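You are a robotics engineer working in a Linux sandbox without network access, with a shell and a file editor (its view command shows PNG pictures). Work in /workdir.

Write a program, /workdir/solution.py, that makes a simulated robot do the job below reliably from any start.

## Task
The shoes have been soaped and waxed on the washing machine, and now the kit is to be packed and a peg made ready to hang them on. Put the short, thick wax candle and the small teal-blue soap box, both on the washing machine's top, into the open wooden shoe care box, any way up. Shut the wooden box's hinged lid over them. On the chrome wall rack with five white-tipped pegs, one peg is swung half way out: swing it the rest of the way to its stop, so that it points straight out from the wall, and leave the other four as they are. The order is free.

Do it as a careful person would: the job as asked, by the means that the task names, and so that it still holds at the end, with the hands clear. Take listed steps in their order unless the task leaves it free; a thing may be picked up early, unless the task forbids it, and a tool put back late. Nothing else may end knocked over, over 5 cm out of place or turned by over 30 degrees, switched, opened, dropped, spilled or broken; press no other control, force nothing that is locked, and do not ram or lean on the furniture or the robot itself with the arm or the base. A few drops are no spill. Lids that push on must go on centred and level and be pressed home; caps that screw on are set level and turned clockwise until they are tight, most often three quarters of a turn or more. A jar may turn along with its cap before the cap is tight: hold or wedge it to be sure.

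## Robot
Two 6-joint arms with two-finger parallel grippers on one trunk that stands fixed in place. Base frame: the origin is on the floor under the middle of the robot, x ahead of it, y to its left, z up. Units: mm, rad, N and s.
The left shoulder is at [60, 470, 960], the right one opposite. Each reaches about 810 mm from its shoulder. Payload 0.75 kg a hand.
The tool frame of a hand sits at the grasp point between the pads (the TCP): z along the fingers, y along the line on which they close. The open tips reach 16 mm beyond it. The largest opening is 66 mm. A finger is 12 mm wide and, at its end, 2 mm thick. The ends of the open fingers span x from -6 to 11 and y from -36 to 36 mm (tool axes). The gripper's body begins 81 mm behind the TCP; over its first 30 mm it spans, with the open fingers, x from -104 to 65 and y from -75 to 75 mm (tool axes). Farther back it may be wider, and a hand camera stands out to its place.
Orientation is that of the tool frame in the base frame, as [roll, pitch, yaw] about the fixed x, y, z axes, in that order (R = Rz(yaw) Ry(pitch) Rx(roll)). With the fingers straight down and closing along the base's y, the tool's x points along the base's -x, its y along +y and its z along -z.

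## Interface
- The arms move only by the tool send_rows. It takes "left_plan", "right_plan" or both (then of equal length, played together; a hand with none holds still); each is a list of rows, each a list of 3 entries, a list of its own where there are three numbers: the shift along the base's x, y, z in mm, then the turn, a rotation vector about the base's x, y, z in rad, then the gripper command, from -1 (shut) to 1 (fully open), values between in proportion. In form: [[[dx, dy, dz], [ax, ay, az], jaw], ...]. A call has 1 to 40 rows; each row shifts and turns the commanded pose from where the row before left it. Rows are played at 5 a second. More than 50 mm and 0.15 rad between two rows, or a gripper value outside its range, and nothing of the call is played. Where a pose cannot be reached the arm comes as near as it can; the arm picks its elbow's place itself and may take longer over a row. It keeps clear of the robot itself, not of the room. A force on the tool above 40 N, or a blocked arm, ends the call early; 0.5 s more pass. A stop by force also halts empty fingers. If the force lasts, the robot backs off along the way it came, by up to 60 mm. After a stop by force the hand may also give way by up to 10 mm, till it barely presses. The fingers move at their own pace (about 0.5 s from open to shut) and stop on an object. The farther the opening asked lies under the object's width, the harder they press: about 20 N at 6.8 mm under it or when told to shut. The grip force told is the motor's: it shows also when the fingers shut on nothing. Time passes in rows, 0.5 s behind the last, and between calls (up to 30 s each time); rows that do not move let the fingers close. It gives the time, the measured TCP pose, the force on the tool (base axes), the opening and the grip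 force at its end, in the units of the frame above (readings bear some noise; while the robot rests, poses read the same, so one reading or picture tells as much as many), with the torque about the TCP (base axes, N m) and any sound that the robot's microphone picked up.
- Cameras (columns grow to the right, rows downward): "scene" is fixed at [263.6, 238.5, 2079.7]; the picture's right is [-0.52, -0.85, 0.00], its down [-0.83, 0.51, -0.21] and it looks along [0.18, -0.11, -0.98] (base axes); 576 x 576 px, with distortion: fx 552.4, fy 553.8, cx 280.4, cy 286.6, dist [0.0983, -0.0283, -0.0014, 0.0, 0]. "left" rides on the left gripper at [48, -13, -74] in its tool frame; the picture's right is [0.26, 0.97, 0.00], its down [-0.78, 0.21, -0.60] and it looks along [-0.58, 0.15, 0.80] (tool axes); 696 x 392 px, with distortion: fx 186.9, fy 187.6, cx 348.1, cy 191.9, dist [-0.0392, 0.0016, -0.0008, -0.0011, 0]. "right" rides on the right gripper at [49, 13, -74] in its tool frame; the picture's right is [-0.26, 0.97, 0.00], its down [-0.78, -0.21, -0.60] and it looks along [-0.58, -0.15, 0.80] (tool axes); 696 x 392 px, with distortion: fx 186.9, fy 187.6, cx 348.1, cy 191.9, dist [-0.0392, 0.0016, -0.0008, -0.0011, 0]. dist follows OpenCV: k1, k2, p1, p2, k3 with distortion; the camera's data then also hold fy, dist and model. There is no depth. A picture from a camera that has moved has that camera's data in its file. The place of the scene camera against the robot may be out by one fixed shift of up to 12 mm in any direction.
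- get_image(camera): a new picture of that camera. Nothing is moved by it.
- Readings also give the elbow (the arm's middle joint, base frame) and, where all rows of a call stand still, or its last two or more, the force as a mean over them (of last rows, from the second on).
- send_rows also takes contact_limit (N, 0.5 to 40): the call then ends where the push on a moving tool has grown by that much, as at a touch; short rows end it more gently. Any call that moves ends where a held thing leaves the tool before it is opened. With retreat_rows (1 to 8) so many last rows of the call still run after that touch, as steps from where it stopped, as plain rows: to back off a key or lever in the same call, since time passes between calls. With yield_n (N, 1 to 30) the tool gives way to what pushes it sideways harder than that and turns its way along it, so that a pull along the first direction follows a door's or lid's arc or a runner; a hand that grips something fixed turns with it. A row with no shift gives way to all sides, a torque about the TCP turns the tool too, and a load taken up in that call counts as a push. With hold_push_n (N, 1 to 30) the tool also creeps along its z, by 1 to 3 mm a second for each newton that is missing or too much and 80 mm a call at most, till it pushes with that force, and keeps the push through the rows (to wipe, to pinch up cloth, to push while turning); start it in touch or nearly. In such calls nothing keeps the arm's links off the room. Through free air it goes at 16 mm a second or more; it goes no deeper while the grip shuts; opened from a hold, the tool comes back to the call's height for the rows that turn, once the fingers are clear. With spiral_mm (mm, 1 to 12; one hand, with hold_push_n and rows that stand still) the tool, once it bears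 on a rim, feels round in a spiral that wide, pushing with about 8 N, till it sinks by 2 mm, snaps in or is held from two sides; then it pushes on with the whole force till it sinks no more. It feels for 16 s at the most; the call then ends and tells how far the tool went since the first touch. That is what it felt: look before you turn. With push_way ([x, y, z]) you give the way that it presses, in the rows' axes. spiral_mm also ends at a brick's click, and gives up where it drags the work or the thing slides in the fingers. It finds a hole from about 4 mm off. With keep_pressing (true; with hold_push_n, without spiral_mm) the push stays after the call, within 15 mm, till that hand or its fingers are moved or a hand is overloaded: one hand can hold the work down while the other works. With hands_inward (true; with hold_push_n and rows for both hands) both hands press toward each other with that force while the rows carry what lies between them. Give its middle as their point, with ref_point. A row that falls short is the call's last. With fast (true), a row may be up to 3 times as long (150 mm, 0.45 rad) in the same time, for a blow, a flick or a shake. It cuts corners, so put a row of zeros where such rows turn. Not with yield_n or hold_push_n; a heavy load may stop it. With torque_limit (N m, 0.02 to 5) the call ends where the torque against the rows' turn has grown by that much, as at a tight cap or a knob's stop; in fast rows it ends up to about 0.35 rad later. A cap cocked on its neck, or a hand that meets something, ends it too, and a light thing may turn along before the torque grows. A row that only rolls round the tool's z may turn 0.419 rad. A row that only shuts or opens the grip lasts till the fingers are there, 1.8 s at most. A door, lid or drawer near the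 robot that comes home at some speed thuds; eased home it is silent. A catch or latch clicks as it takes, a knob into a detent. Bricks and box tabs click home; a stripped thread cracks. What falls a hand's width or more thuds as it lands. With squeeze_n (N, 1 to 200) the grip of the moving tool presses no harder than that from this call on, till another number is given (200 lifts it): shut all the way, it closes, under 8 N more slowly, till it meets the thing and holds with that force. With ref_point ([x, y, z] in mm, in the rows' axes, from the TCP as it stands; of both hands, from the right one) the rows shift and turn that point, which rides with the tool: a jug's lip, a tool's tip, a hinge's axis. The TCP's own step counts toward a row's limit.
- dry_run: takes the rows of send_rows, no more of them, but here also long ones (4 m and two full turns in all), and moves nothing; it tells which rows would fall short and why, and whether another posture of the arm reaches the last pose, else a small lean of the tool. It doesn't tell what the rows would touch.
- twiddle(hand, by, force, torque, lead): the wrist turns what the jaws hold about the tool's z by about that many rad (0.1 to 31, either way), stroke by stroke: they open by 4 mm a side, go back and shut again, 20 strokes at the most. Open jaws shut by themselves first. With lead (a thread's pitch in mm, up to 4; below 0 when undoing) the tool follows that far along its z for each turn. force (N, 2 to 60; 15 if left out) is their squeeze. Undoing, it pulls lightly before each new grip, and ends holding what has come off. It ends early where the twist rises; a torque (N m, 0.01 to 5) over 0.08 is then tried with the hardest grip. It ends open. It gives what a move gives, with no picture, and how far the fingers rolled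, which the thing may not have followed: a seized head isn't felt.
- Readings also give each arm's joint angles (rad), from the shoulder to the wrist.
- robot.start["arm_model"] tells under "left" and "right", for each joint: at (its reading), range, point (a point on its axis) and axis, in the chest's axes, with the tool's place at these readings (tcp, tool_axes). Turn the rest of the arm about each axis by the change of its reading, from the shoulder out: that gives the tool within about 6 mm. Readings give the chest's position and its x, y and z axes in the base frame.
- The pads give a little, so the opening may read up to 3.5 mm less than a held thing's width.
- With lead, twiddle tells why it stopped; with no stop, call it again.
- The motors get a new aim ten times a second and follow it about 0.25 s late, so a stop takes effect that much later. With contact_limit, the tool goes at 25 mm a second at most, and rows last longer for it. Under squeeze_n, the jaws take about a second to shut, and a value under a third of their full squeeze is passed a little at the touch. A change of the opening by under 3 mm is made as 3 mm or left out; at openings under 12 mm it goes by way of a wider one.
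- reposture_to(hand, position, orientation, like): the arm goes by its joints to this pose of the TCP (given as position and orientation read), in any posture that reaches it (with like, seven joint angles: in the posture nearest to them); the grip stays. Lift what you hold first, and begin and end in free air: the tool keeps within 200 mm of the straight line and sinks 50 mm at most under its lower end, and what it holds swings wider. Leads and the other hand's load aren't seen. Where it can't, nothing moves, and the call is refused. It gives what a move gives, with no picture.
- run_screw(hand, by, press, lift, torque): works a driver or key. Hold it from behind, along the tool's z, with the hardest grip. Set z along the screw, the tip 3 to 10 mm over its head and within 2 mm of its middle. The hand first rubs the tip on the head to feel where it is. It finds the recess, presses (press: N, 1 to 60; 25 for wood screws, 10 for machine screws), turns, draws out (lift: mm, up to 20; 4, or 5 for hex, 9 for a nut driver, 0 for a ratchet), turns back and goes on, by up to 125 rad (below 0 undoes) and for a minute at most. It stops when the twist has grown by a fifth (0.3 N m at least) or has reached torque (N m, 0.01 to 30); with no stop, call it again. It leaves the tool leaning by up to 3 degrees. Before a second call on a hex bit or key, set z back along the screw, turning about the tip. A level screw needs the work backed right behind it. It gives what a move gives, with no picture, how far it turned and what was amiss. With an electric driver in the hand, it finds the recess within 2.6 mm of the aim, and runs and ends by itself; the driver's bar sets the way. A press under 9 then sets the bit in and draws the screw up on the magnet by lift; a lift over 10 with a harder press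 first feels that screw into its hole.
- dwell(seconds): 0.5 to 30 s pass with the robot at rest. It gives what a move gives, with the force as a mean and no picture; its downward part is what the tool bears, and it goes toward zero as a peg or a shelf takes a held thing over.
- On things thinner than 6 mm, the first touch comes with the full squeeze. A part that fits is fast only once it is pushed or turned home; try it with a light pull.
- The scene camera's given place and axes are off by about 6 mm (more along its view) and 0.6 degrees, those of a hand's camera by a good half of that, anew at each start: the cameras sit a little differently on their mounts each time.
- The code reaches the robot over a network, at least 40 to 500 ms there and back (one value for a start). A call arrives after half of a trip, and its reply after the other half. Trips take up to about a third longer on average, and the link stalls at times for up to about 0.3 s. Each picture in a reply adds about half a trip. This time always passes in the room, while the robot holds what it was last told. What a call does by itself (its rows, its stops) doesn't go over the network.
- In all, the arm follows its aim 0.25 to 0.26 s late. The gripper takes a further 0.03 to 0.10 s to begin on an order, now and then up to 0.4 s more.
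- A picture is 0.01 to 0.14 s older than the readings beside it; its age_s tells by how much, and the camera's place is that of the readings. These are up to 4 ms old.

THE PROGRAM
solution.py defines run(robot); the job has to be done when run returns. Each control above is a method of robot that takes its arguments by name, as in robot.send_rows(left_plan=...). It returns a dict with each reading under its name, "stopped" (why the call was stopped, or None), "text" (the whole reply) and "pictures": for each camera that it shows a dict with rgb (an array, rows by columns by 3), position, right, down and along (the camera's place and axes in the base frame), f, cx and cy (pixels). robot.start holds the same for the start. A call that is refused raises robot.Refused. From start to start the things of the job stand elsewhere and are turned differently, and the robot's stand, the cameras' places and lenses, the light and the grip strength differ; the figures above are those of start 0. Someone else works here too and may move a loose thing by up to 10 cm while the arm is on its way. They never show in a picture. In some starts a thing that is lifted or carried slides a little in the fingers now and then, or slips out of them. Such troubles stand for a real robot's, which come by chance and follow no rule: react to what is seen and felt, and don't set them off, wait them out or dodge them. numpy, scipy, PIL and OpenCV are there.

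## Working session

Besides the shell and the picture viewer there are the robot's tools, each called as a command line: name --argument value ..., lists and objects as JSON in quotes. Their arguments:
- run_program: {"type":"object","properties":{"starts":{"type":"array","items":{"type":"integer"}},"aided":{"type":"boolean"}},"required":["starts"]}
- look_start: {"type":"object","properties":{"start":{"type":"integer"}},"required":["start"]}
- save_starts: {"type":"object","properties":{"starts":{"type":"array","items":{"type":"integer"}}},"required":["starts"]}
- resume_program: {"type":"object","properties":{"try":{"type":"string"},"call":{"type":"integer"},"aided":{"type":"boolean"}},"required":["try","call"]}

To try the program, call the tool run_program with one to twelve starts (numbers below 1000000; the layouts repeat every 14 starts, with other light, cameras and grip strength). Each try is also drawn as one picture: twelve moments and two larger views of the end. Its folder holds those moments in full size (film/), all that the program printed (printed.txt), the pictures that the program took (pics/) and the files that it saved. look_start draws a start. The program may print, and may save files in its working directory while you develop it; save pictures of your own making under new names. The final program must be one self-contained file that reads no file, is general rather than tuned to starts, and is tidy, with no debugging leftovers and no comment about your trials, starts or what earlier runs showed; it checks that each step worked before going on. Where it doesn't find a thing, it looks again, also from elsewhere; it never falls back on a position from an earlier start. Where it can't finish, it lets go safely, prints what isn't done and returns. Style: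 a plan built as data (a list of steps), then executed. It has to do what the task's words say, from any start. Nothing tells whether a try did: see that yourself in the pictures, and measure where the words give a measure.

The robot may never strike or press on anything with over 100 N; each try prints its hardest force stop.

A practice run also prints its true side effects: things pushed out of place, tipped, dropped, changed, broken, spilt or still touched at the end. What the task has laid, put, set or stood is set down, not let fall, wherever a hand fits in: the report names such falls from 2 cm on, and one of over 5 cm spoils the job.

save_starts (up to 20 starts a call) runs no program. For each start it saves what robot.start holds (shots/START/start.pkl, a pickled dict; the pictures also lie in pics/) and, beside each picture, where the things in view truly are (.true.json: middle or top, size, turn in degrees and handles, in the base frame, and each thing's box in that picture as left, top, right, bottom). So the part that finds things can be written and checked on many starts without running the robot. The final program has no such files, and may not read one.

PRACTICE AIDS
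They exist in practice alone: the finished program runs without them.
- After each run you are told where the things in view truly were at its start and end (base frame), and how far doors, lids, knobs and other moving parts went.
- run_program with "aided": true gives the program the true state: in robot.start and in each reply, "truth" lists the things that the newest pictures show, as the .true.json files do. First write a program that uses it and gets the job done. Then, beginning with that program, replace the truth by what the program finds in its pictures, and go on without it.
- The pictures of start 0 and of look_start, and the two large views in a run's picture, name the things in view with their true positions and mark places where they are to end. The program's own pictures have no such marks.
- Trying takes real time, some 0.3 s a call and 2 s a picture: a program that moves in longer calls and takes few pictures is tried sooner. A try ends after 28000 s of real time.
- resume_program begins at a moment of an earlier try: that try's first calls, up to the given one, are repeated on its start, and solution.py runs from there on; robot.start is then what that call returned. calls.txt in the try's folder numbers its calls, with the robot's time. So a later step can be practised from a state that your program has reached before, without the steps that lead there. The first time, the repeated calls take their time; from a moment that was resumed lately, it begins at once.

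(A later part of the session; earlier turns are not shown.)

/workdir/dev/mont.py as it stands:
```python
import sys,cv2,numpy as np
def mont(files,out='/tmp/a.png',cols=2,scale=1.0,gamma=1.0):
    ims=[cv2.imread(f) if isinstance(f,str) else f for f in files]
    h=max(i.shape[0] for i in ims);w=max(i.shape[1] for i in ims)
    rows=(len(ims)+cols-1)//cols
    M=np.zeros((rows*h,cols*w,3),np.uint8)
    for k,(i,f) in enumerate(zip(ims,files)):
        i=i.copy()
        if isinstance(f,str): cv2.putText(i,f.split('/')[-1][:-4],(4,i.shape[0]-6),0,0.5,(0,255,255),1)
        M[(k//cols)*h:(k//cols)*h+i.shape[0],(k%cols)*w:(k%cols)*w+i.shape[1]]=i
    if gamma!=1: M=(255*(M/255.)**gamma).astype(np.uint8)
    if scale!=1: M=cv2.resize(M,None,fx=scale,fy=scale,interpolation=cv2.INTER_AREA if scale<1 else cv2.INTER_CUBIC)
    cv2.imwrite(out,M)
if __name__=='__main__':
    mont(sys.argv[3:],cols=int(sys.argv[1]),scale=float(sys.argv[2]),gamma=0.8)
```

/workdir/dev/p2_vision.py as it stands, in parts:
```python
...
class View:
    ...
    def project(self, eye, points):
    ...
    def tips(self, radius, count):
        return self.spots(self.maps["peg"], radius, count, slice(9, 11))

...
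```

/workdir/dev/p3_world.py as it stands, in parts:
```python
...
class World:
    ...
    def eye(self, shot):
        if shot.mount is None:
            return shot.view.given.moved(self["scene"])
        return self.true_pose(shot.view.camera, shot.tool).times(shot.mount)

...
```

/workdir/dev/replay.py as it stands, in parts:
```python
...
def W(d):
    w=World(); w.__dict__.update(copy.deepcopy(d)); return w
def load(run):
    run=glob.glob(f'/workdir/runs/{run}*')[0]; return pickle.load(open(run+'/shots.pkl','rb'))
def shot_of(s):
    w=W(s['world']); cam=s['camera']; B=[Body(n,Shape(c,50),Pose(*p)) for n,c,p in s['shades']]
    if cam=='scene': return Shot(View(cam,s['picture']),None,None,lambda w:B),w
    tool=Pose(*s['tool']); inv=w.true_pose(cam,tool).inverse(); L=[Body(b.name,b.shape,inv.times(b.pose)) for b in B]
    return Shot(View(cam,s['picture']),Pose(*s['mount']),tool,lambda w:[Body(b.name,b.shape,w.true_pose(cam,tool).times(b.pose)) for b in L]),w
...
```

```bash
cd /workdir/dev; cat p3_world.py
```

```text
# ---------------------------------------------------------------- what is where

# What is estimated, with the doubt about each number before it is seen.
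# Cameras and hands: the shift and turn from where they are read to where they are.
# Box: x, y, heading. Soap and candle: x, y, heading, height over the top. Peg: tip and heading.
DOUBTS = {"scene": [9] * 3 + [0.6 * DEG] * 3, "left": [4] * 3 + [3 * DEG] * 3, "right": [4] * 3 + [3 * DEG] * 3,
          "top": [15], "box": [60, 60, 20 * DEG], "lid": [4 * DEG],
          "soap": [50, 50, 25 * DEG, 2], "candle": [50, 50, 25 * DEG, 2], "peg": [50, 50, 50, 1 * DEG]}
# How far each may be expected to wander from one picture to the next.
DRIFTS = {"scene": [1] * 3 + [0.03 * DEG] * 3, "box": [3, 3, 1 * DEG], "lid": [0.5 * DEG],
          "soap": [6, 6, 6 * DEG, 0.5], "candle": [6, 6, 6 * DEG, 0.5]}
SLOTS = dict(zip(DOUBTS, np.split(np.arange(sum(map(len, DOUBTS.values()))),
                                  np.cumsum([len(doubt) for doubt in DOUBTS.values()]))))
GOOD_FIT = {"box": 0.6, "soap": 0.5, "candle": 0.55}
CLEAR_TIP, CLEAR_ROD, CLEAR_OUTLINE = 0.08, 0.11, 0.4
NEAR_SIGHT, OTHER_SIDE = 350.0, 12 * DEG

# A picture with what the robot knew as it was taken: the camera in the tool frame, the tool as read,
# and a function that gives the bodies of the robot that may hide things.
Shot = namedtuple("Shot", "view mount tool shades")


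class World:
    """A Kalman filter over the places of the things and the errors of the cameras and hands."""

    def __init__(self):
        self.state = np.zeros(sum(map(len, DOUBTS.values())))
        self.state[SLOTS["top"]], self.state[SLOTS["lid"]] = WORKTOP_HEIGHT, LID_OPEN
        self.spread = np.diag(np.concatenate(list(DOUBTS.values())) ** 2)
        self.known, self.sure, self.rests, self.first_sights = set(), set(), {}, {}

    def __getitem__(self, name):
        values = self.state[SLOTS[name]]
        return values if len(values) > 1 else values[0]

    def clone(self):
        return copy.deepcopy(self)

    def adopt(self, other):
        self.__dict__.update(other.__dict__)

    def forget(self, name):
        self.known.discard(name)
        self.sure.discard(name)
        self.first_sights.pop(name, None)

    def plant(self, name, values, rest=None):
        """Start the estimate of one thing afresh."""
        self.forget(name)
        slot = SLOTS[name]
        self.state[slot] = values
        self.spread[slot, :] = self.spread[:, slot] = 0
        self.spread[slot, slot] = np.square(DOUBTS[name])
        self.known.add(name)
        self.rests[name] = rest

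    def loosen(self, name, doubts):
        self.spread[SLOTS[name], SLOTS[name]] += np.square(doubts)

    def follow_arm(self, side, joint_change):
        """The error of a hand's reading changes with the posture: forget part of it."""
        slot = SLOTS[side]
        kept = np.exp(-np.repeat([0.08 + 0.5 * joint_change, 0.01 + 0.1 * joint_change + 0.2 * joint_change ** 2], 3))
        self.state[slot] *= kept
        self.spread[slot, :] *= kept[:, None]
        self.spread[:, slot] *= kept
        self.loosen(side, DOUBTS[side] * np.sqrt(1 - kept ** 2))

    def pose(self, name):
        if name == "box":
            x, y, heading = self["box"]
            return Pose(np.array([x, y, self["top"]]), rz(heading))
        if name == "lid":
            return self.lid_at(self["lid"])
        if name == "peg":
            return Pose(self["peg"][:3], rz(self["peg"][3]))
        x, y, heading, lift = self[name]
        heading *= not self.is_round(name)
        half_height = abs(self.rests[name][2]) @ SHAPES[name].high
        return Pose(np.array([x, y, self["top"] + lift + half_height]), rz(heading) @ self.rests[name])

    def is_round(self, name):
        return name == "candle" and self.rests[name][2, 2] > 0.5

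    def lid_at(self, angle):
        return self.pose("box").times(Pose(HINGE, rx(-angle)))

    def peg_at(self, swung):
        pivot = Pose(np.array([PEG_LENGTH, 0, 0]), np.eye(3))
        return self.pose("peg").times(Pose(pivot.p, rz(swung))).times(pivot.inverse())

    def bodies(self, name):
        if name not in self.known:
            return []
        if name == "box":
            pose = self.pose("box")
            return [Body(name, s, pose) for s in BOX_WALLS + [BOX_BOTTOM]] + [Body(name, LID, self.pose("lid"))]
        pose = self.pose(name)
        bands = BANDS if name == "soap" and pose.R[2, 1] > 0.5 else []
        return ([Body(name, PEG if name == "peg" else SHAPES[name], pose)]
                + [Body(name, band, Pose(pose.p, rz(self[name][2]))) for band in bands])

    def all_bodies(self, but=None):
        return [body for name in ("box", "soap", "candle", "peg") if name != but for body in self.bodies(name)]

    def ground(self, height=0.0):
        return Body("top", GROUND, Pose(UP * (self["top"] + height), np.eye(3)))

    def over_box(self, point):
        return bool(np.all(abs(self.pose("box").local(point)[:2]) < BOX_INSIDE))

    def true_pose(self, side, read):
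        return read.moved(self[side])

    def read_pose(self, side, true):
        return true.moved(-self[side])

    def eye(self, shot):
        if shot.mount is None:
            return shot.view.given.moved(self["scene"])
        return self.true_pose(shot.view.camera, shot.tool).times(shot.mount)

    def outline(self, shot, name):
        """The points of a thing's outline that the picture should show: body, point, pixel and way outward."""
        view, eye, own = shot.view, self.eye(shot), self.bodies(name)
        others = self.all_bodies(but=name) + shot.shades(self)
        parts = []
        for k, (_, shape, pose) in enumerate(own):
            sight = pose.local(eye.p) - shape.edge
            shows_a, shows_b = ((np.sum(sight * normal, 1) > 0) & (abs(normal @ PRINTED.get(name, np.zeros(3))) < 0.5)
                                for normal in (shape.normal_a, shape.normal_b))
            rim = shows_a != shows_b
            near, far = np.where(shows_a[:, None], [shape.normal_a, shape.normal_b], [shape.normal_b, shape.normal_a])
            away = (far - near * np.sum(near * far, 1)[:, None])[rim]
            points = pose.carry(shape.edge[rim])
            pixels, across = view.outward(eye, points, shape.tangent[rim] @ pose.R.T, away @ pose.R.T)
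            parts.append((np.full(len(points), k), shape.edge[rim], pixels, across, length(points - eye.p)))
        body, point, pixel, across, distance = map(np.concatenate, zip(*parts))
        keep = view.shows(pixel)
        if keep.any():
            outside, inside = (view.rays(eye, (pixel + step * across)[keep]) for step in (2.5, -1.0))
            hidden = np.minimum(depths(eye.p, outside, others), depths(eye.p, inside, others)).min(0)
            free = (depths(eye.p, outside, own).min(0) >= 1e6) | (name in PRINTED)
            keep[keep] = (hidden > distance[keep] - 3) & free
        return body[keep], point[keep], pixel[keep], across[keep]

    def update(self, names, residuals, prior, scale):
        """Fit the named parts of the state to the residuals; the rest follows by its correlation."""
        free = np.concatenate([SLOTS[name] for name in names])
        mean, spread = prior

        def at(values):
            self.state[free] = values
            return residuals()

        before = spread[np.ix_(free, free)]
        values, after = robust_fit(at, self.state[free], mean[free], before, scale)
        gain = np.linalg.solve(before, spread[free]).T
        self.state = mean + gain @ (values - mean[free])
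        self.spread = spread - gain @ (before - after) @ gain.T

    def fit(self, shot, name, reaches):
        """Draw a thing's outline onto the picture's edges. Gives the share of it that then matches."""
        prior, view = (self.state.copy(), self.spread.copy()), shot.view
        for reach in reaches:
            body, point, pixel, across = self.outline(shot, name)
            if len(body) < 10:
                return 0.0
            found, good = view.edges(name, pixel, across, reach)

            def residuals():
                poses = [b.pose for b in self.bodies(name)]
                points = (np.einsum("nij,nj->ni", np.array([p.R for p in poses])[body], point)
                          + np.array([p.p for p in poses])[body])
                return np.sum((view.project(self.eye(shot), points) - found) * across, axis=1)[good]

            self.update([view.camera, "top", name] + ["lid"] * (name == "box"), residuals, prior, max(reach / 4, 0.8))
        slack = 1.0 + 1.2 * view.focus[0] / length(self.pose(name).p - self.eye(shot).p)
        return float(np.sum(ramp(abs(residuals()), 1.5 * slack, 0.5 * slack)) / (len(body) + 3))

    def seeds(self, shot, name):
        """Places near the height of the top where the picture has the thing's colour."""
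        view, eye = shot.view, self.eye(shot)
        level = self["top"] + (BOX_RIM if name == "box" else 40)
        if name == "candle":
            step, corner = 3.0, self.pose("box").p[:2] - 400
            grid = np.mgrid[0:800:step, 0:800:step].T + corner
            pixels = view.project(eye, np.c_[grid.reshape(-1, 2), np.full(grid.size // 2, level)]).reshape(grid.shape)
            plan = view.read(view.maps[name] * (view.warm > 0.02), pixels) * view.shows(pixels)
            places = view.spots(plan, 22 / step, 5)[0] * step + corner
            return [np.r_[place, level] for place in places]
        mask = ndimage.binary_opening(view.maps[name] > 0.6, iterations=2 if name == "box" else 1)
        labels, _ = ndimage.label(ndimage.binary_closing(mask, iterations=3))
        areas, seeds = np.bincount(labels.ravel())[1:], []
        for label in np.argsort(-areas)[:4] + 1:
            ray = view.rays(eye, ndimage.center_of_mass(labels == label)[::-1])[0]
            distance = (level - eye.p[2]) / min(ray[2], -1e-3)
            place, area = eye.p + distance * ray, areas[label - 1] * (distance / view.focus[0]) ** 2
            if area > (12000 if name == "box" else 300) and length(place[:2]) < 1100:
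                seeds.append(place)
        return seeds

    def search(self, shot, name):
        """Look for a thing all over the picture. Gives the best fit's score and the world that goes with it."""
        trials = []
        for seed in self.seeds(shot, name):
            if name == "box":
                starts = [(np.r_[seed[:2], a * DEG], None, 1.0) for a in range(0, 360, 20)]
            else:
                lift = BOX_FLOOR if self.over_box(seed) else 0
                starts = [(np.r_[seed[:2], a * DEG, lift], rest, 0.92 if k else 1.0)
                          for k, rest in enumerate(RESTS[name]) for a in range(0, HEADINGS[name][k], 45)]
            wide = round(24 * shot.view.focus[0] / length(seed - self.eye(shot).p))
            reaches = (30, 20, 12, 6) if name == "box" else (wide, wide) * (wide > 16) + (14, 8, 5)
            for values, rest, liking in starts:
                trial = self.clone()
                trial.plant(name, values, rest)
                score = trial.fit(shot, name, reaches)
                trials.append((score * liking, liking, trial.state[SLOTS[name]], rest))
        best = (0.0, self)
        for _, liking, values, rest in sorted(trials, key=lambda t: -t[0])[:4]:
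            trial = self.clone()
            if name != "box":
                values[3] = BOX_FLOOR if self.over_box(np.r_[values[:2], 0]) else 0
            trial.plant(name, values, rest)
            score = trial.fit(shot, name, (12, 8, 5, 3, 3) if name == "box" else (6, 4, 3, 3)) * liking
            if score > best[0] and trial.plausible(shot, name) and trial.share_shown(shot, name) > 0.5:
                best = (score, trial)
        return best

    def plausible(self, shot, name):
        """Whether a fitted thing has its colour inside its outline and stands where a thing can stand."""
        _, _, pixel, across = self.outline(shot, name)
        if len(pixel) < 14:
            return False
        view, inside = shot.view, pixel - 3.5 * across
        if name == "box":
            return np.mean(view.read(view.maps[name], inside)) > 0.5
        pose = self.pose(name)
        walls = min(b.shape.distance(b.pose.local(pose.p[None]))[0] for b in self.bodies("box"))
        if name == "soap":
            return walls > 8 and np.mean(view.read(view.maps[name], inside)) > 0.45
        warm, light = (np.median(view.read(image, inside)) for image in (view.warm, view.light))
        return walls > 8 and warm > 0.06 and light > 0.5

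    def share_shown(self, shot, name):
        """How much of a thing would be in the picture and not behind something else."""
        if name not in self.known:
            return 0.0
        eye, points = self.eye(shot), np.vstack([b.pose.carry(b.shape.edge[::3]) for b in self.bodies(name)])
        return np.mean(shot.view.shows(shot.view.project(eye, points))
                       & unshaded(eye.p, points, self.all_bodies(but=name) + shot.shades(self)))

    def observe(self, shot, names, sought=None):
        """Take in a picture. Gives the names of the things that it showed for sure."""
        for name, drift in DRIFTS.items():
            self.loosen(name, drift)
        seen = set()
        for name in names:
            if name != "box" and "box" not in self.known:
                break
            share, score, best = self.share_shown(shot, name), 0.0, self
            if share > (0.1 if name == "box" else 0.35):
                best = self.clone()
                wide = (24, 16, 10) if name == "box" else (14, 9)
                score = best.fit(shot, name, wide + (6, 4, 3, 3)) * best.plausible(shot, name)
            if score < GOOD_FIT[name] + 0.1 and (share > 0.6 or name == sought or name not in self.known):
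                other_score, other = self.search(shot, name)
                if other_score > max(score, GOOD_FIT[name]) + 0.08:
                    score, best = other_score, other
            if score > GOOD_FIT[name]:
                self.adopt(best)
                self.vouch(shot, name)
                seen.add(name)
        return seen & self.sure

    def vouch(self, shot, name):
        """A thing that a picture shows is sure if it is near, or if it was seen there from another side before."""
        sight = self.pose(name).p - self.eye(shot).p
        first = self.first_sights.setdefault(name, sight / length(sight))
        if length(sight) < NEAR_SIGHT or first @ sight < np.cos(OTHER_SIDE) * length(sight):
            self.sure.add(name)

    def find_lid(self, shot):
        """Fit the lid anew after it was moved. Tells whether the picture shows how it stands."""
        trials = []
        for angle in np.arange(0, 111, 10) * DEG:
            trial = self.clone()
            trial.plant("lid", angle)
            trials.append((trial.fit(shot, "box", (12, 8, 5, 3, 3)), trial))
        score, best = max(trials, key=lambda pair: pair[0])
        if score > GOOD_FIT["box"]:
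            self.adopt(best)
        return score > GOOD_FIT["box"]

    def peg_heading(self, sightings, headings):
        """The heading in which a rod runs most clearly from the tip as each picture has it, and how clearly."""
        contrasts = []
        for shot, tip in sightings:
            eye, shades = self.eye(shot), shot.shades(self)
            contrasts.append([shot.view.rod_contrast(eye, tip, heading, shades) for heading in headings])
        best = ndimage.gaussian_filter1d(np.sum(contrasts, axis=0), 1.0).argmax()
        return headings[best], np.max(contrasts, axis=0)[best]

    def find_peg(self, shots):
        """Look for a white tip that three pictures agree on, at the end of a rod that is part way out."""
        bundles = []
        for shot in shots:
            pixels, contrasts = map(np.concatenate, zip(*(shot.view.tips(radius, 14) for radius in (2.8, 4.2))))
            if len(pixels):
                bundles.append((shot, self.eye(shot).p, shot.view.rays(self.eye(shot), pixels), contrasts))
        tips = []
        for (_, a, rays_a, _), (_, b, rays_b, _) in itertools.combinations(bundles, 2):
            for ray_a, ray_b in itertools.product(rays_a, rays_b):
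                far_a, far_b = np.linalg.lstsq(np.c_[ray_a, -ray_b], b - a, rcond=None)[0]
                one, other = a + far_a * ray_a, b + far_b * ray_b
                if (min(far_a, far_b) > 80 and ray_a @ ray_b < 0.9 and length(one - other) < 22
                        and 150 < one[2] - self["top"] < 600 and 300 < one[0] < 800
                        and all(length(one - tip) > 12 for tip in tips)):
                    tips.append((one + other) / 2)
        pegs = []
        for tip in tips:
            sightings, support = [], 0.0
            for shot, origin, rays, contrasts in bundles:
                nearest = origin + rays * (rays @ (tip - origin))[:, None]
                merits = contrasts * ramp(length(nearest - tip), 22, 6)
                if merits.max() > CLEAR_TIP / 2:
                    sightings.append((shot, nearest[merits.argmax()]))
                    support += merits.max()
            if len(sightings) >= 3:
                heading, contrast = self.peg_heading(sightings, np.arange(-76, 77, 1.0) * DEG)
                if contrast > CLEAR_ROD and 15 * DEG < abs(heading) < 70 * DEG:
                    pegs.append((support * contrast, np.r_[tip, heading], sightings))
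        for _, values, sightings in sorted(pegs, key=lambda peg: -peg[0])[:3]:
            trial = self.clone()
            trial.plant("peg", values)
            for shot, tip in sightings:
                trial.fit_tip(shot, shot.view.project(self.eye(shot), tip)[0])
            if trial.follow_peg(shots[0], (3, 3, 1)) is not None and length(trial["peg"][:3] - values[:3]) < 25:
                self.adopt(trial)
                return True
        return False

    def fit_tip(self, shot, pixel):
        """Take in where a picture has the peg's tip. Gives the place on that line of sight nearest to the estimate."""
        def nearest():
            eye = self.eye(shot)
            ray = shot.view.rays(eye, pixel)[0]
            return eye.p + ray * (ray @ (self["peg"][:3] - eye.p))

        def residuals():
            return shot.view.project(self.eye(shot), self["peg"][:3])[0] - pixel

        prior = (self.state.copy(), self.spread.copy())
        self.state[SLOTS["peg"][:3]] = nearest()
        self.update([shot.view.camera, "peg"], residuals, prior, 1.0)
        return nearest()

    def follow_peg(self, shot, doubts):
        """Look for the peg's white tip near where it should be. Gives its place as this picture has it, or None."""
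        view, eye, peg = shot.view, self.eye(shot), self.pose("peg")
        cap = peg.carry(TIP)
        if not view.shows(view.project(eye, cap)).all() or not unshaded(eye.p, peg.p[None], shot.shades(self))[0]:
            return None
        across = np.array([rz(a)[:2, 0] for a in np.arange(32) * np.pi / 16])
        rim, sight = cap[(view.project(eye, cap) @ across.T).argmax(0)], peg.p - eye.p
        sideways = np.linalg.svd(sight[None])[2][1:]
        offsets = np.mgrid[-48:48.1:1.2, -48:48.1:1.2].reshape(2, -1).T @ sideways
        shifts = np.vstack([(sight + offsets) * depth - sight for depth in (0.9, 1.0, 1.1)])
        rims = view.project(eye, (rim + shifts[:, None]).reshape(-1, 3)).reshape(len(shifts), -1, 2)
        scores = view.cap_scores(rims, across) * np.tile(1 - (length(offsets) / 90) ** 2, 3)
        if scores.max() < CLEAR_OUTLINE:
            return None
        self.loosen("peg", [*doubts, 0])
        return self.fit_tip(shot, view.project(eye, peg.p + offsets[scores.argmax() % len(offsets)])[0])

    def swing_peg(self, angle):
        self.state[SLOTS["peg"]] = np.r_[self.peg_at(angle).p, self["peg"][3] + angle]

    def measure_peg(self, shot):
        """Look for the peg along its arc, and measure its heading. Tells whether the picture showed it."""
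        for angle in np.array([0, -12, 12, -24, 24, -36, 36]) * DEG:
            trial = self.clone()
            trial.swing_peg(angle)
            tip = trial.follow_peg(shot, (20, 20, 1))
            if tip is not None:
                heading, contrast = trial.peg_heading([(shot, tip)], trial["peg"][3] + np.arange(-14, 14.1, 0.5) * DEG)
                if contrast > CLEAR_ROD:
                    trial.state[SLOTS["peg"][3]] = heading
                    self.adopt(trial)
                    return True
        return False
```

```bash
cd /workdir/dev; cat p2_vision.py; sed -n 200,224p p1_geometry.py; cat dbg3.py; cat pegset.py pegev4.py
```

```text
# ---------------------------------------------------------------- pictures

class View:
    """One picture, with its lens and with maps of how well each pixel fits each colour."""

    def __init__(self, camera, picture):
        self.camera = camera
        u, _, v = np.linalg.svd(np.array([picture["right"], picture["down"], picture["along"]], float).T)
        self.given = Pose(np.array(picture["position"], float), u @ v)
        self.focus = np.array([picture["f"], picture.get("fy", picture["f"])], float)
        self.centre = np.array([picture["cx"], picture["cy"]], float)
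        self.dist = np.array(picture.get("dist", np.zeros(5)), float)
        self.rgb = cv2.GaussianBlur(np.asarray(picture["rgb"], np.float32), (0, 0), 0.8) + 6
        red, green, blue = np.log(self.rgb).transpose(2, 0, 1)
        warm, leafy, light = red - blue, green - (red + blue) / 2, self.rgb.mean(2)
        plain = abs(warm) < max(0.35, np.percentile(abs(warm), 20))
        pale = plain & (light >= np.percentile(light[plain], 65))
        warm, leafy = warm - np.median(warm[pale]), leafy - np.median(leafy[pale])
        self.light, self.warm = light / np.median(light[pale]), warm
        self.maps = {
            "box": ramp(warm, 0.25, 0.6) * ramp(leafy, 0.3, 0.2),
            "soap": ramp(-warm, 0.12, 0.5) * ramp(leafy, -0.1, -0.03) * ramp(leafy, 0.25, 0.17),
            "candle": (np.clip(warm, -0.05, 0.25) * 3.5 + 0.5) * np.minimum(self.light, 1.7) * ramp(warm, 0.55, 0.4),
            "peg": np.minimum(self.light, 2.0) * ramp(warm, 0.55, 0.4) * ramp(warm, -0.25, -0.05),
            "hand": ramp(self.light, 0.55, 0.25) * ramp(abs(warm), 0.45, 0.25)}

    def project(self, eye, points):
        seen = eye.local(np.atleast_2d(points))
        x, y = seen[:, :2].T / np.maximum(seen[:, 2], 1e-3)
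        r2 = x * x + y * y
        k1, k2, p1, p2, k3 = self.dist
        radial = 1 + r2 * (k1 + r2 * (k2 + r2 * k3))
        pixels = np.c_[x * radial + 2 * p1 * x * y + p2 * (r2 + 2 * x * x),
                       y * radial + 2 * p2 * x * y + p1 * (r2 + 2 * y * y)] * self.focus + self.centre
        pixels[(r2 > 1.6 * np.sum((self.centre / self.focus) ** 2)) | (seen[:, 2] < 5)] = -1000
        return pixels

    def rays(self, eye, pixels):
        lens = np.array([[self.focus[0], 0, self.centre[0]], [0, self.focus[1], self.centre[1]], [0, 0, 1]])
        flat = cv2.undistortPointsIter(np.array(pixels, float).reshape(-1, 1, 2), lens, self.dist,
                                       None, None, (cv2.TERM_CRITERIA_COUNT, 20, 0))[:, 0]
        rays = np.c_[flat, np.ones(len(flat))] @ eye.R.T
        return rays / length(rays)[:, None]

    def shows(self, pixels):
        return np.all((pixels > 4) & (pixels < np.array(self.light.shape[::-1]) - 5), axis=-1)

    @staticmethod
    def read(image, pixels):
        return ndimage.map_coordinates(image, [pixels[..., 1], pixels[..., 0]], order=1, mode="nearest")

    def outward(self, eye, points, tangents, away):
        """Where edge points fall in the picture, and the way across each edge on the given side."""
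        pixels = self.project(eye, points)
        along = self.project(eye, points + 0.5 * tangents) - pixels
        across = np.c_[along[:, 1], -along[:, 0]] / (length(along)[:, None] + 1e-9)
        side = np.sum((self.project(eye, points + 0.5 * away) - pixels) * across, axis=1)
        return pixels, across * np.sign(side)[:, None]

    def edges(self, name, pixels, across, reach):
        """On each line across an outline: where the named colour ends, and whether it does."""
        steps = np.arange(-reach - 4, reach + 4.1, 0.5)
        lines = pixels[:, None] + across[:, None] * steps[:, None]
        fall = -2 * ndimage.gaussian_filter1d(self.read(self.maps[name], lines), 2, order=1, axis=1)
        fall *= (abs(steps) <= reach) * (1 - 0.4 * (steps / reach) ** 2)
        best, rows = fall.argmax(1), np.arange(len(lines))
        colours = np.stack([self.read(self.rgb[..., c], lines) for c in range(3)], axis=-1)
        change = colours[rows, np.maximum(best - 6, 0)] - colours[rows, best + 6]
        slope = -ndimage.gaussian_filter1d(np.sum(colours * change[:, None], axis=2), 1.5, order=1, axis=1)
        weight = np.maximum(slope, 0) ** 3 * (abs(steps - steps[best, None]) <= 2.5) + 1e-9 * (fall > 0)
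        offset = weight @ steps / (weight.sum(1) + 1e-12)
        return pixels + across * offset[:, None], fall[rows, best] > 0.04

    def cap_scores(self, rims, across):
        """For each of many outlines: how well it runs along edges and encloses a smooth patch of creamy white."""
        nx, ny = across.T
        normal = tangential = 0
        for channel in np.log(self.rgb).transpose(2, 0, 1):
            dy, dx = (self.read(slope, rims) for slope in np.gradient(channel))
            normal, tangential = normal + (dx * nx + dy * ny) ** 2, tangential + (dx * ny - dy * nx) ** 2
        edge = np.maximum(np.sqrt(normal) - 1.5 * np.sqrt(tangential), 0)
        middles = rims.mean(1, keepdims=True)
        inner = middles + np.hstack([0.6 * (rims - middles)[:, ::2], 0.3 * (rims - middles)[:, ::4]])
        rough, warm, light = (self.read(image, inner).mean(1) for image in (
            np.hypot(*np.gradient(np.log(self.light))), self.warm, self.light))
        cream = -0.04 if self.camera == "scene" else 0.03  # from above, the lit top looks plain white
        return (np.mean(edge / (edge + 0.03), axis=1) * ramp(rough * length(rims - middles).mean(1), 1.8, 0.6)
                * ramp(warm - cream, -0.12, 0) * ramp(warm, 0.5, 0.3) * ramp(light, 0.35, 0.7))

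    @staticmethod
    def spots(image, radius, count, sides=slice(6, 11)):
        """The round patches of about this radius that stand out most from the brighter of their twelve sides."""
        smooth = cv2.GaussianBlur(image.astype(np.float32), (0, 0), max(0.3 * radius, 0.5))
        ring = np.sort([ndimage.shift(smooth, (1.5 * radius + 1.5) * np.array([np.sin(a), np.cos(a)]),
                                      order=0, mode="nearest") for a in np.arange(12) * 30 * DEG], axis=0)
        contrast = cv2.GaussianBlur(smooth - ring[sides].mean(0), (0, 0), max(0.3 * radius, 0.5))
        v, u = np.nonzero((contrast == ndimage.maximum_filter(contrast, int(2 * radius) + 1)) & (contrast > 0.04))
        order = np.argsort(-contrast[v, u])[:count]
        return np.c_[u, v][order].astype(float), contrast[v, u][order]

    def tips(self, radius, count):
        return self.spots(self.maps["peg"], radius, count, slice(9, 11))

    def rod_contrast(self, eye, tip, heading, shades):
        """How clearly the picture has edges along both sides of a peg with this tip and heading."""
        way = rz(heading)[:, 0]
        points = tip + np.linspace(20, 0.7 * PEG_LENGTH, 48)[:, None] * way
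        points = points[self.shows(self.project(eye, points)) & unshaded(eye.p, points, shades)]
        if len(points) < 12:
            return 0.0
        side = np.cross(way, points - eye.p)
        side *= PEG_RADIUS / length(side)[:, None]
        pixels = self.project(eye, points)
        half = self.project(eye, points + side) - pixels
        profiles = self.read(self.light, pixels[:, None] + half[:, None] * np.linspace(-1.5, 1.5, 17)[:, None])
        slopes = abs(ndimage.uniform_filter1d(np.diff(np.log(profiles), axis=1), 9, axis=0))
        weaker = np.minimum(slopes[:, :7].sum(1), slopes[:, -7:].sum(1))
        return float(np.mean(np.sqrt(np.minimum(weaker, 0.5))) ** 2)


def depths(origin, rays, bodies):
    """For each body and ray: how far the ray goes before it meets the body."""
    return np.array([b.shape.hit(b.pose.local(origin), rays @ b.pose.R) for b in bodies]
                    + [np.full(len(rays), 1e6)])


def unshaded(origin, points, bodies):
    distance = length(points - origin)
    return depths(origin, (points - origin) / distance[:, None], bodies).min(0) > distance - 2


def robust_fit(residuals, start, mean, spread, scale):
    """A few Gauss-Newton steps on pixel residuals under a Gaussian prior; gives the state and its covariance."""
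    state, steps = start.copy(), 0.01 * np.sqrt(np.diag(spread))
    misfit = residuals(state)
    slopes = np.array([(residuals(state + step * unit) - misfit) / step
                       for step, unit in zip(steps, np.eye(len(state)))]).T
    prior = np.linalg.inv(spread)
    for _ in range(4):
        now = misfit + slopes @ (state - start)
        weight = 1 / (1 + (now / scale) ** 2) / (2 * scale) ** 2
        information = slopes.T @ (slopes * weight[:, None]) + prior
        state -= np.linalg.solve(information, slopes.T @ (weight * now) + prior @ (state - mean))
    return state, np.linalg.inv(information)


def camera_mount(view, tool, opening):
    """Where a hand camera sits in the tool frame, found from the outline of the fingers in its picture."""
    given, change = tool.inverse().times(view.given), np.zeros(6)
    points, tangents, away = [], [], []
    for side in (-1, 1):
        corners = (FINGER_OUTLINE + [0, opening / 2, 0]) * [1, side, 1]
        for a, b, count in zip(corners, corners[1:], (22, 3, 14)):
            points += list(np.linspace(a, b, count + 2)[1:-1])
            tangents += [(b - a) / length(b - a)] * count
            away += [((a + b) / 2 - corners.mean(0)) / 20] * count
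    points, spread = np.array(points), np.diag(np.repeat([3.5, 0.3 * DEG], 3) ** 2)
    for reach in (16, 12, 8, 5, 3, 3):
        pixels, across = view.outward(given.moved(change), points, np.array(tangents), np.array(away))
        found, good = view.edges("hand", pixels, across, reach)

        def residuals(x):
            return np.sum((view.project(given.moved(x), points) - found) * across, axis=1)[good]

        change, _ = robust_fit(residuals, change, np.zeros(6), spread, max(reach / 4, 0.7))
    return given.moved(change) if np.sum(abs(residuals(change)) < 1) > len(points) / 2 else given
SHAPES = {"soap": block((-44.2, 44.2), (-19.2, 19.2), (-30.2, 30.2), 5), "candle": cylinder(21.0, (-24.8, 24.8))}
RESTS = {"soap": [np.eye(3), rx(90 * DEG), ry(90 * DEG)], "candle": [np.eye(3), ry(90 * DEG)]}
HEADINGS = {"soap": [180, 360, 180], "candle": [1, 180]}  # the degrees after which each rest looks the same again
PRINTED = {"soap": np.array([0.0, 1.0, 0.0])}  # the two faces across this axis bear print, not the thing's colour
# The blue bands of that print, as they lie on top of a soap box that lies flat.
BANDS = [block((-44.2, 44.2), ys, (19.0, 19.5), 5) for ys in ((-21.0, -1.3), (22.7, 30.2))]

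# The peg: origin in its white tip, x along it towards its pivot.
PEG_LENGTH, PEG_RADIUS, TIP_RADIUS = 350.0, 5.7, 8.0
PEG_STOP = 5 * DEG  # the rack's stop lies a little beyond square to the wall
PEG = block((-9, PEG_LENGTH), (-8, 8), (-8, 8), 50)
TIP = np.array([(x, radius * np.cos(a), radius * np.sin(a)) for a in np.arange(36) * 10 * DEG
                for x, radius in ((-6.5, 6), (-4.5, TIP_RADIUS), (4.5, TIP_RADIUS), (6.5, 6))])

# The hand in the tool frame, and the links of the arm, each with z along it.
FULL_OPENING = 66.0
FINGERTIP, PAD = np.array([4.5, 0.0, 16.0]), np.array([4.0, 0.0, 0.0])
FINGERS = {side: finger(side) for side in (-1, 1)}
FINGER_SHADES = {side: finger(side, 3.0) for side in (-1, 1)}
FINGER_OUTLINE = np.array([[-21.8, 5.6, -50], [-0.3, 0.2, 16], [9.5, 0.6, 16], [17.0, 15.9, -20]])
PALM = [block((-32, 32), (-75, 75), (-113, -81), 12), block((-106, -32), (-27, 27), (-150, -81), 12),
        block((-30, 30), (-38, 38), (-220, -113), 12)]
HAND_CAMERA = block((32, 65), (-26, 26), (-108, -74), 12)
FOREARM = [block((-20, 20), (-24, 24), (-40, 200), 12), block((-23, 23), (-39, 39), (200, 320), 12)]
UPPER_ARM = block((-45, 45), (-45, 45), (0, 340), 50)
import sys
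from replay import *
S=load(sys.argv[1]); ims=[]
for s in S:
    if str(s['n']) in sys.argv[2:]:
        shot,w=shot_of(s); v=shot.view; eye=w.eye(shot); tip=w['peg'][:3].copy()
        im=np.ascontiguousarray(np.asarray(s['picture']['rgb'])[:,:,::-1]); k=4
        e=v.project(eye,tip)[0]; w2=w.clone(); r=w2.follow_peg(shot,(6,6,6))
        print(s['n'],s['camera'],'exp',e,'dist',length(tip-eye.p),'res',r,'after',w2['peg'][:3],'hand',w[s['camera']][:3],w2[s['camera']][:3],w[s['camera']][3:]/DEG,w2[s['camera']][3:]/DEG,'sd',np.sqrt(np.diag(w.spread))[SLOTS['peg']])
        im=cv2.resize(im,None,fx=k,fy=k,interpolation=cv2.INTER_CUBIC)
        def mark(p,c): cv2.circle(im,tuple(((p+0.5)*k-0.5).round().astype(int)),4,c,1)
        for p in v.project(eye,w.pose('peg').carry([[d,0,0] for d in range(0,351,22)])): mark(p,(0,0,255))
        if r is not None: mark(v.project(w2.eye(shot),r)[0],(255,0,0))
        for p in v.project(w2.eye(shot),w2.pose('peg').carry([[d,0,0] for d in range(0,351,22)])): mark(p,(0,255,0))
        x,y=(e*k).astype(int); x=np.clip(x,300,im.shape[1]-300); y=np.clip(y,200,im.shape[0]-200)
        ims.append(im[y-200:y+200,x-300:x+300])
mont(ims,cols=2)
from replay import *
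import os
out=[]
for d in sorted(glob.glob('/workdir/runs/009*')+glob.glob('/workdir/runs/01*')):
    if not os.path.exists(d+'/shots.pkl'): continue
    S=pickle.load(open(d+'/shots.pkl','rb'))
    for s in S:
        if s['camera']=='scene' and 'after' not in s and 'second towel arm' in s['truth']:
            s['run']=os.path.basename(d); out.append(s)
pickle.dump(out,open('/tmp/pegset.pkl','wb')); print(len(out)); print(out[0]['truth']['second towel arm'])
from replay import *
import os
ims=[]
for d in sorted(glob.glob('/workdir/runs/01[123]*')):
    S=pickle.load(open(d+'/shots.pkl','rb'))
    for s in S:
        if s['camera']!='scene' and 'after' not in s and 'peg' in s['world']['known']:
            shot,w=shot_of(s); view,eye,peg=shot.view,w.eye(shot),w.pose('peg')
            if length(eye.p-peg.p)>260 or shot.tool.R[2,2]<-0.5: continue
            w2=w.clone(); r=w2.follow_peg(shot,(15,15,15))
            if r is None: print(d,s['n'],None); continue
            e=view.project(eye,peg.p)[0]; f=view.project(w2.eye(shot),r)[0]
            off=length(e-f)*length(eye.p-peg.p)/187
            if off>13:
                im=np.ascontiguousarray(np.asarray(s['picture']['rgb'])[:,:,::-1]); k=2
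                im=cv2.resize(im,None,fx=k,fy=k,interpolation=cv2.INTER_CUBIC)
                cv2.circle(im,tuple((e*k).astype(int)),3,(0,0,255),1); cv2.circle(im,tuple((f*k).astype(int)),3,(0,255,0),1)
                x,y=(e*k).astype(int); x=np.clip(x,150,im.shape[1]-150); y=np.clip(y,120,im.shape[0]-120)
                c=im[y-120:y+120,x-150:x+150].copy(); cv2.putText(c,f"{os.path.basename(d)} {s['n']} {s['camera'][0]}",(2,12),0,0.45,(0,255,255),1); ims.append(c)
mont(ims,cols=4)
```

```bash
cd /workdir/dev; cat replay.py | head -50; cat pegev.py pegev2.py pegev3.py; ls ../runs | wc -l; ls ../runs/*/shots.pkl | wc -l; ls ../shots | wc -l; df -h /tmp /workdir | cat; nproc
```

```text
exec(''.join(open('/workdir/dev/'+f).read() for f in ['p1_geometry.py','p2_vision.py','p3_world.py','p4_arm.py','p5_plans.py']))
import pickle,sys,glob
from mont import mont
np.set_printoptions(precision=1,suppress=True,linewidth=200)
def W(d):
    w=World(); w.__dict__.update(copy.deepcopy(d)); return w
def load(run):
    run=glob.glob(f'/workdir/runs/{run}*')[0]; return pickle.load(open(run+'/shots.pkl','rb'))
def shot_of(s):
    w=W(s['world']); cam=s['camera']; B=[Body(n,Shape(c,50),Pose(*p)) for n,c,p in s['shades']]
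    if cam=='scene': return Shot(View(cam,s['picture']),None,None,lambda w:B),w
    tool=Pose(*s['tool']); inv=w.true_pose(cam,tool).inverse(); L=[Body(b.name,b.shape,inv.times(b.pose)) for b in B]
    return Shot(View(cam,s['picture']),Pose(*s['mount']),tool,lambda w:[Body(b.name,b.shape,w.true_pose(cam,tool).times(b.pose)) for b in L]),w
def paint(s,shot,worlds):
    im=np.ascontiguousarray((255*(np.asarray(s['picture']['rgb'])[:,:,::-1]/255.)**0.75).astype(np.uint8))
    for w,col in zip(worlds,[(0,0,255),(0,255,0)]):
        for n in('box','soap','candle'):
            if n in w.known:
                for p in w.outline(shot,n)[2]: cv2.circle(im,tuple(p.round().astype(int)),1,col,-1)
        if 'peg' in w.known:
            for p in shot.view.project(w.eye(shot),w.pose('peg').carry([[d,0,0] for d in range(0,351,35)])): cv2.circle(im,tuple(p.round().astype(int)),2,col,1)
    cv2.putText(im,f"{s['n']} {s['camera']}",(4,im.shape[0]-6),0,0.6,(0,255,255),1)
    return im
if __name__=='__main__':
    S=load(sys.argv[1]); ims=[]
    for s in S:
        if str(s['n']) in sys.argv[2:]:
            shot,w=shot_of(s); im=paint(s,shot,[w]+([W(s['after'])] if 'after' in s else []))
            ims.append(im if im.shape[0]<400 else cv2.resize(im,(392,392),interpolation=cv2.INTER_AREA))
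    mont(ims,cols=2)
from replay import *
S=pickle.load(open('/tmp/pegset.pkl','rb')); rows=[]
for s in S:
    shot,w=shot_of(s); t=s['truth']['second towel arm']; h=(t['now']-90)*DEG
    tip=np.array(t['pivot'])-350*rz(h)[:,0]; view=shot.view; eye=w.eye(shot)
    peg=Pose(tip,rz(h)); cap=peg.carry(TIP)
    if not unshaded(eye.p,peg.p[None],shot.shades(w))[0]: print(s['run'],s['n'],'shaded'); continue
    across = np.array([rz(a)[:2, 0] for a in np.arange(32) * np.pi / 16])
    rim, sight = cap[(view.project(eye, cap) @ across.T).argmax(0)], peg.p - eye.p
    sideways = np.linalg.svd(sight[None])[2][1:]
    offsets = np.mgrid[-48:48.1:1.2, -48:48.1:1.2].reshape(2, -1).T @ sideways
    shifts = np.vstack([(sight + offsets) * depth - sight for depth in (0.9, 1.0, 1.1)])
    rims = view.project(eye, (rim + shifts[:, None]).reshape(-1, 3)).reshape(len(shifts), -1, 2)
    sc = view.cap_scores(rims, across).reshape(3,-1).max(0)
    b=sc.argmax(); far=length(offsets-offsets[b])>9
    rows.append((sc[b],f"{s['run']} {s['n']} now{t['now']:.0f} best{sc[b]:.2f} off{length(offsets[b]):.0f} second{sc[far].max():.2f} off{length(offsets[far][sc[far].argmax()]):.0f}"))
rows.sort(); print(len(rows)); [print(r[1]) for r in rows[:16]]; print([round(r[0],2) for r in rows[16:]])
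from replay import *
S=pickle.load(open('/tmp/pegset.pkl','rb'))
def parts(self,rims,across):
    nx, ny = across.T
    normal = tangential = 0
    for channel in np.log(self.rgb).transpose(2, 0, 1):
        dy, dx = (self.read(slope, rims) for slope in np.gradient(channel))
        normal, tangential = normal + (dx * nx + dy * ny) ** 2, tangential + (dx * ny - dy * nx) ** 2
    edge = np.maximum(np.sqrt(normal) - 1.5 * np.sqrt(tangential), 0)
    middles = rims.mean(1, keepdims=True)
    inner = middles + np.hstack([0.6 * (rims - middles)[:, ::2], 0.3 * (rims - middles)[:, ::4]])
    rough, warm, light = (self.read(image, inner).mean(1) for image in (np.hypot(*np.gradient(np.log(self.light))), self.warm, self.light))
    return np.c_[np.mean(edge / (edge + 0.03), axis=1), rough * length(rims - middles).mean(1), warm, light]
np.set_printoptions(precision=2)
allp=[]
for s in S:
    shot,w=shot_of(s); t=s['truth']['second towel arm']; h=(t['now']-90)*DEG
    tip=np.array(t['pivot'])-350*rz(h)[:,0]; view=shot.view; eye=w.eye(shot)
    peg=Pose(tip,rz(h)); cap=peg.carry(TIP)
    across = np.array([rz(a)[:2, 0] for a in np.arange(32) * np.pi / 16])
    rim, sight = cap[(view.project(eye, cap) @ across.T).argmax(0)], peg.p - eye.p
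    sideways = np.linalg.svd(sight[None])[2][1:]
    offsets = np.mgrid[-12:12.1:1.2, -12:12.1:1.2].reshape(2, -1).T @ sideways
    rims = view.project(eye, (rim + offsets[:, None]).reshape(-1, 3)).reshape(len(offsets), -1, 2)
    sc = view.cap_scores(rims, across); P=parts(view,rims,across); b=(P[:,0]*ramp(P[:,3],.3,1.2)*ramp(P[:,1],2.5,.6)).argmax()
    allp.append(P[b])
    if sc.max()<0.56: print(s['run'],s['n'],f'{sc.max():.2f} {sc[b]:.2f}',P[b],offsets[b].round(0))
print(np.percentile(allp,[0,5,50,95,100],axis=0))
from replay import *
import os
rows=[]
for d in sorted(glob.glob('/workdir/runs/01[123]*')):
    S=pickle.load(open(d+'/shots.pkl','rb'))
    for s in S:
        if s['camera']!='scene' and 'after' not in s and 'peg' in s['world']['known']:
            shot,w=shot_of(s); view,eye,peg=shot.view,w.eye(shot),w.pose('peg')
            if length(eye.p-peg.p)>260 or shot.tool.R[2,2]<-0.5: continue
            cap=peg.carry(TIP)
            if not view.shows(view.project(eye, cap)).all() or not unshaded(eye.p, peg.p[None], shot.shades(w))[0]: continue
            across = np.array([rz(a)[:2, 0] for a in np.arange(32) * np.pi / 16])
            rim, sight = cap[(view.project(eye, cap) @ across.T).argmax(0)], peg.p - eye.p
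            sideways = np.linalg.svd(sight[None])[2][1:]
            offsets = np.mgrid[-48:48.1:1.2, -48:48.1:1.2].reshape(2, -1).T @ sideways
            shifts = np.vstack([(sight + offsets) * depth - sight for depth in (0.9, 1.0, 1.1)])
            rims = view.project(eye, (rim + shifts[:, None]).reshape(-1, 3)).reshape(len(shifts), -1, 2)
            sc = (view.cap_scores(rims, across)* np.tile(1 - (length(offsets) / 90) ** 2, 3)).reshape(3,-1).max(0)
            b=sc.argmax(); far=length(offsets-offsets[b])>9
            rows.append((sc[b],f"{os.path.basename(d)} {s['n']} {s['camera']} d{length(sight):.0f} best{sc[b]:.2f} off{length(offsets[b]):.0f} second{sc[far].max():.2f} off{length(offsets[far][sc[far].argmax()]):.0f}",sc[far].max(),length(offsets[b])))
rows.sort(); print(len(rows)); [print(r[1]) for r in rows[:12]]; print([float(round(r[0],2)) for r in rows[12:]]); print(sorted(float(round(r[2],2)) for r in rows)[-15:]); print(sorted(round(r[3]) for r in rows)[-15:])
92
87
20
Filesystem      Size  Used Avail Use% Mounted on
/dev/vda        252G  4.9G   77G   6% /
/dev/vda        252G  4.9G   77G   6% /
2
```

```bash
cd /workdir/dev; cat > pegshow.py <<'E'
from replay import *
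PIV={}
def true_tip(n):
    return {6:(512.5,197.5),2:(562.5,147.5),3:(562.5,147.5),4:(562.5,147.5),7:(562.5,147.5),10:(562.5,147.5)}.get(n%14,(562.5,197.5))+(1165,)
if __name__=='__main__':
    S=load(sys.argv[1]); n=int(sys.argv[1].split('start')[1]); ims=[]
    for s in S:
        if str(s['n']) in sys.argv[2:]:
            shot,w=shot_of(s); w=W(s['after']) if 'after' in s else w
            im=np.ascontiguousarray(np.asarray(s['picture']['rgb'])[:,:,::-1])
            for r in (2.8,4.2):
                for p,c in zip(*shot.view.tips(r,14)): cv2.circle(im,tuple(p.astype(int)),7,(0,0,255),1)
            p=shot.view.project(w.eye(shot),np.array(true_tip(n),float))[0]; cv2.circle(im,tuple(p.round().astype(int)),13,(0,255,0),1)
            cv2.putText(im,f"{s['n']} {s['camera']}",(4,im.shape[0]-6),0,0.6,(0,255,255),1)
            ims.append(im if im.shape[0]<400 else im[:392])
    mont(ims,cols=2)
E
grep -h "second towel arm" ../shots/*/pics/*scene*.true.json 2>/dev/null | head -2 | cut -c1-300; for i in $(seq 0 13); do python3 - <<E
import json,glob
f=glob.glob('/workdir/shots/$i/**/*scene*true.json',recursive=True)
t=json.load(open(f[0])); t=t if isinstance(t,list) else t.get('things',t)
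print($i,[x.get('pivot') for x in t if x['name']=='second towel arm'])
E
done; python3 pegshow.py 023_start82 2 4 5 6 8
```

```text
{"time_s": 0.0, "things": [{"name": "pillar candle", "centre": [307.0, 389.0, 875.0], "size": [44.0, 44.0, 50.0], "yaw": 138.0, "tilt": 0, "foot_top_z": [850.0, 900.0], "box": [194, 411, 218, 434]}, {"name": "shoe care box", "centre": [444.0, 251.0, 910.0], "size": [260.0, 150.0, 120.0], "yaw": 176.
{"time_s": 0.0, "things": [{"name": "pillar candle", "centre": [319.0, 379.0, 875.0], "size": [44.0, 44.0, 50.0], "yaw": 157.0, "tilt": 0, "foot_top_z": [850.0, 900.0], "box": [392, 240, 412, 262]}, {"name": "shoe care box", "centre": [397.0, 220.0, 910.0], "size": [260.0, 150.0, 120.0], "yaw": 180.
0 [[810.0, -50.0, 1165.0]]
1 [[810.0, -50.0, 1165.0]]
2 [[810.0, -100.0, 1165.0]]
3 [[810.0, -100.0, 1165.0]]
4 [[810.0, -100.0, 1165.0]]
5 [[810.0, -50.0, 1165.0]]
6 [[760.0, -50.0, 1165.0]]
7 [[810.0, -100.0, 1165.0]]
8 [[810.0, -50.0, 1165.0]]
9 [[810.0, -50.0, 1165.0]]
10 [[810.0, -100.0, 1165.0]]
11 [[810.0, -50.0, 1165.0]]
12 [[810.0, -50.0, 1165.0]]
13 [[810.0, -50.0, 1165.0]]
```

View /tmp/a.png

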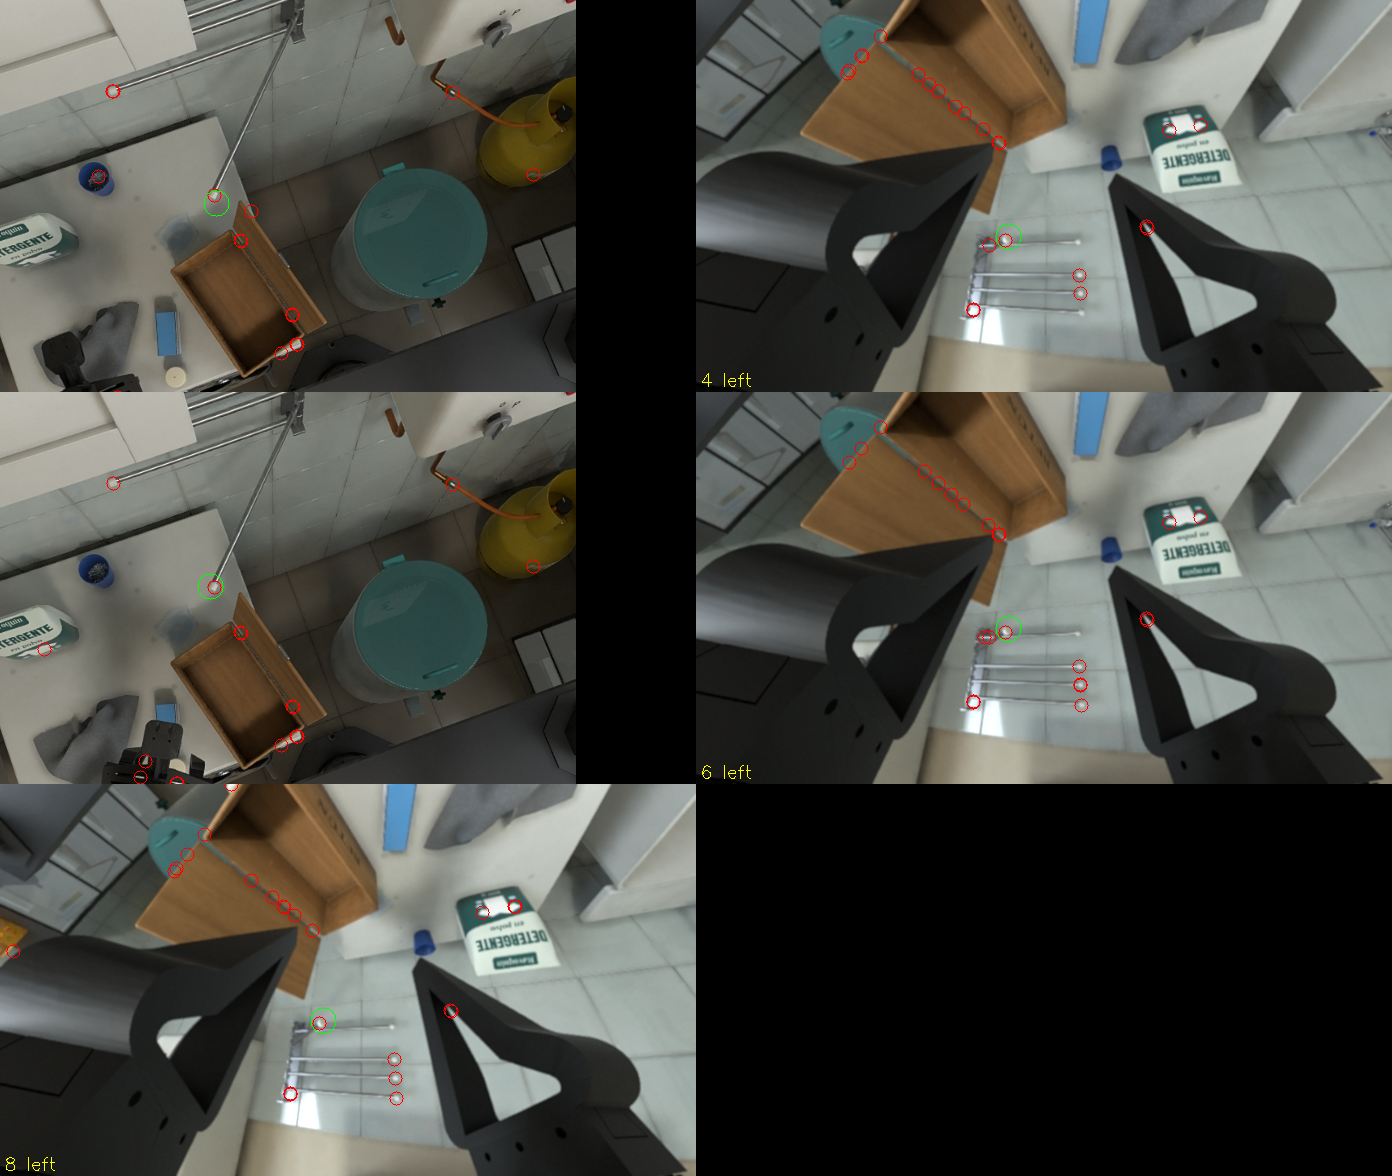

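```bash
cd /workdir/dev; python3 pegshow.py 023_start87 2 3 5 7
```

```text
(no output)
```

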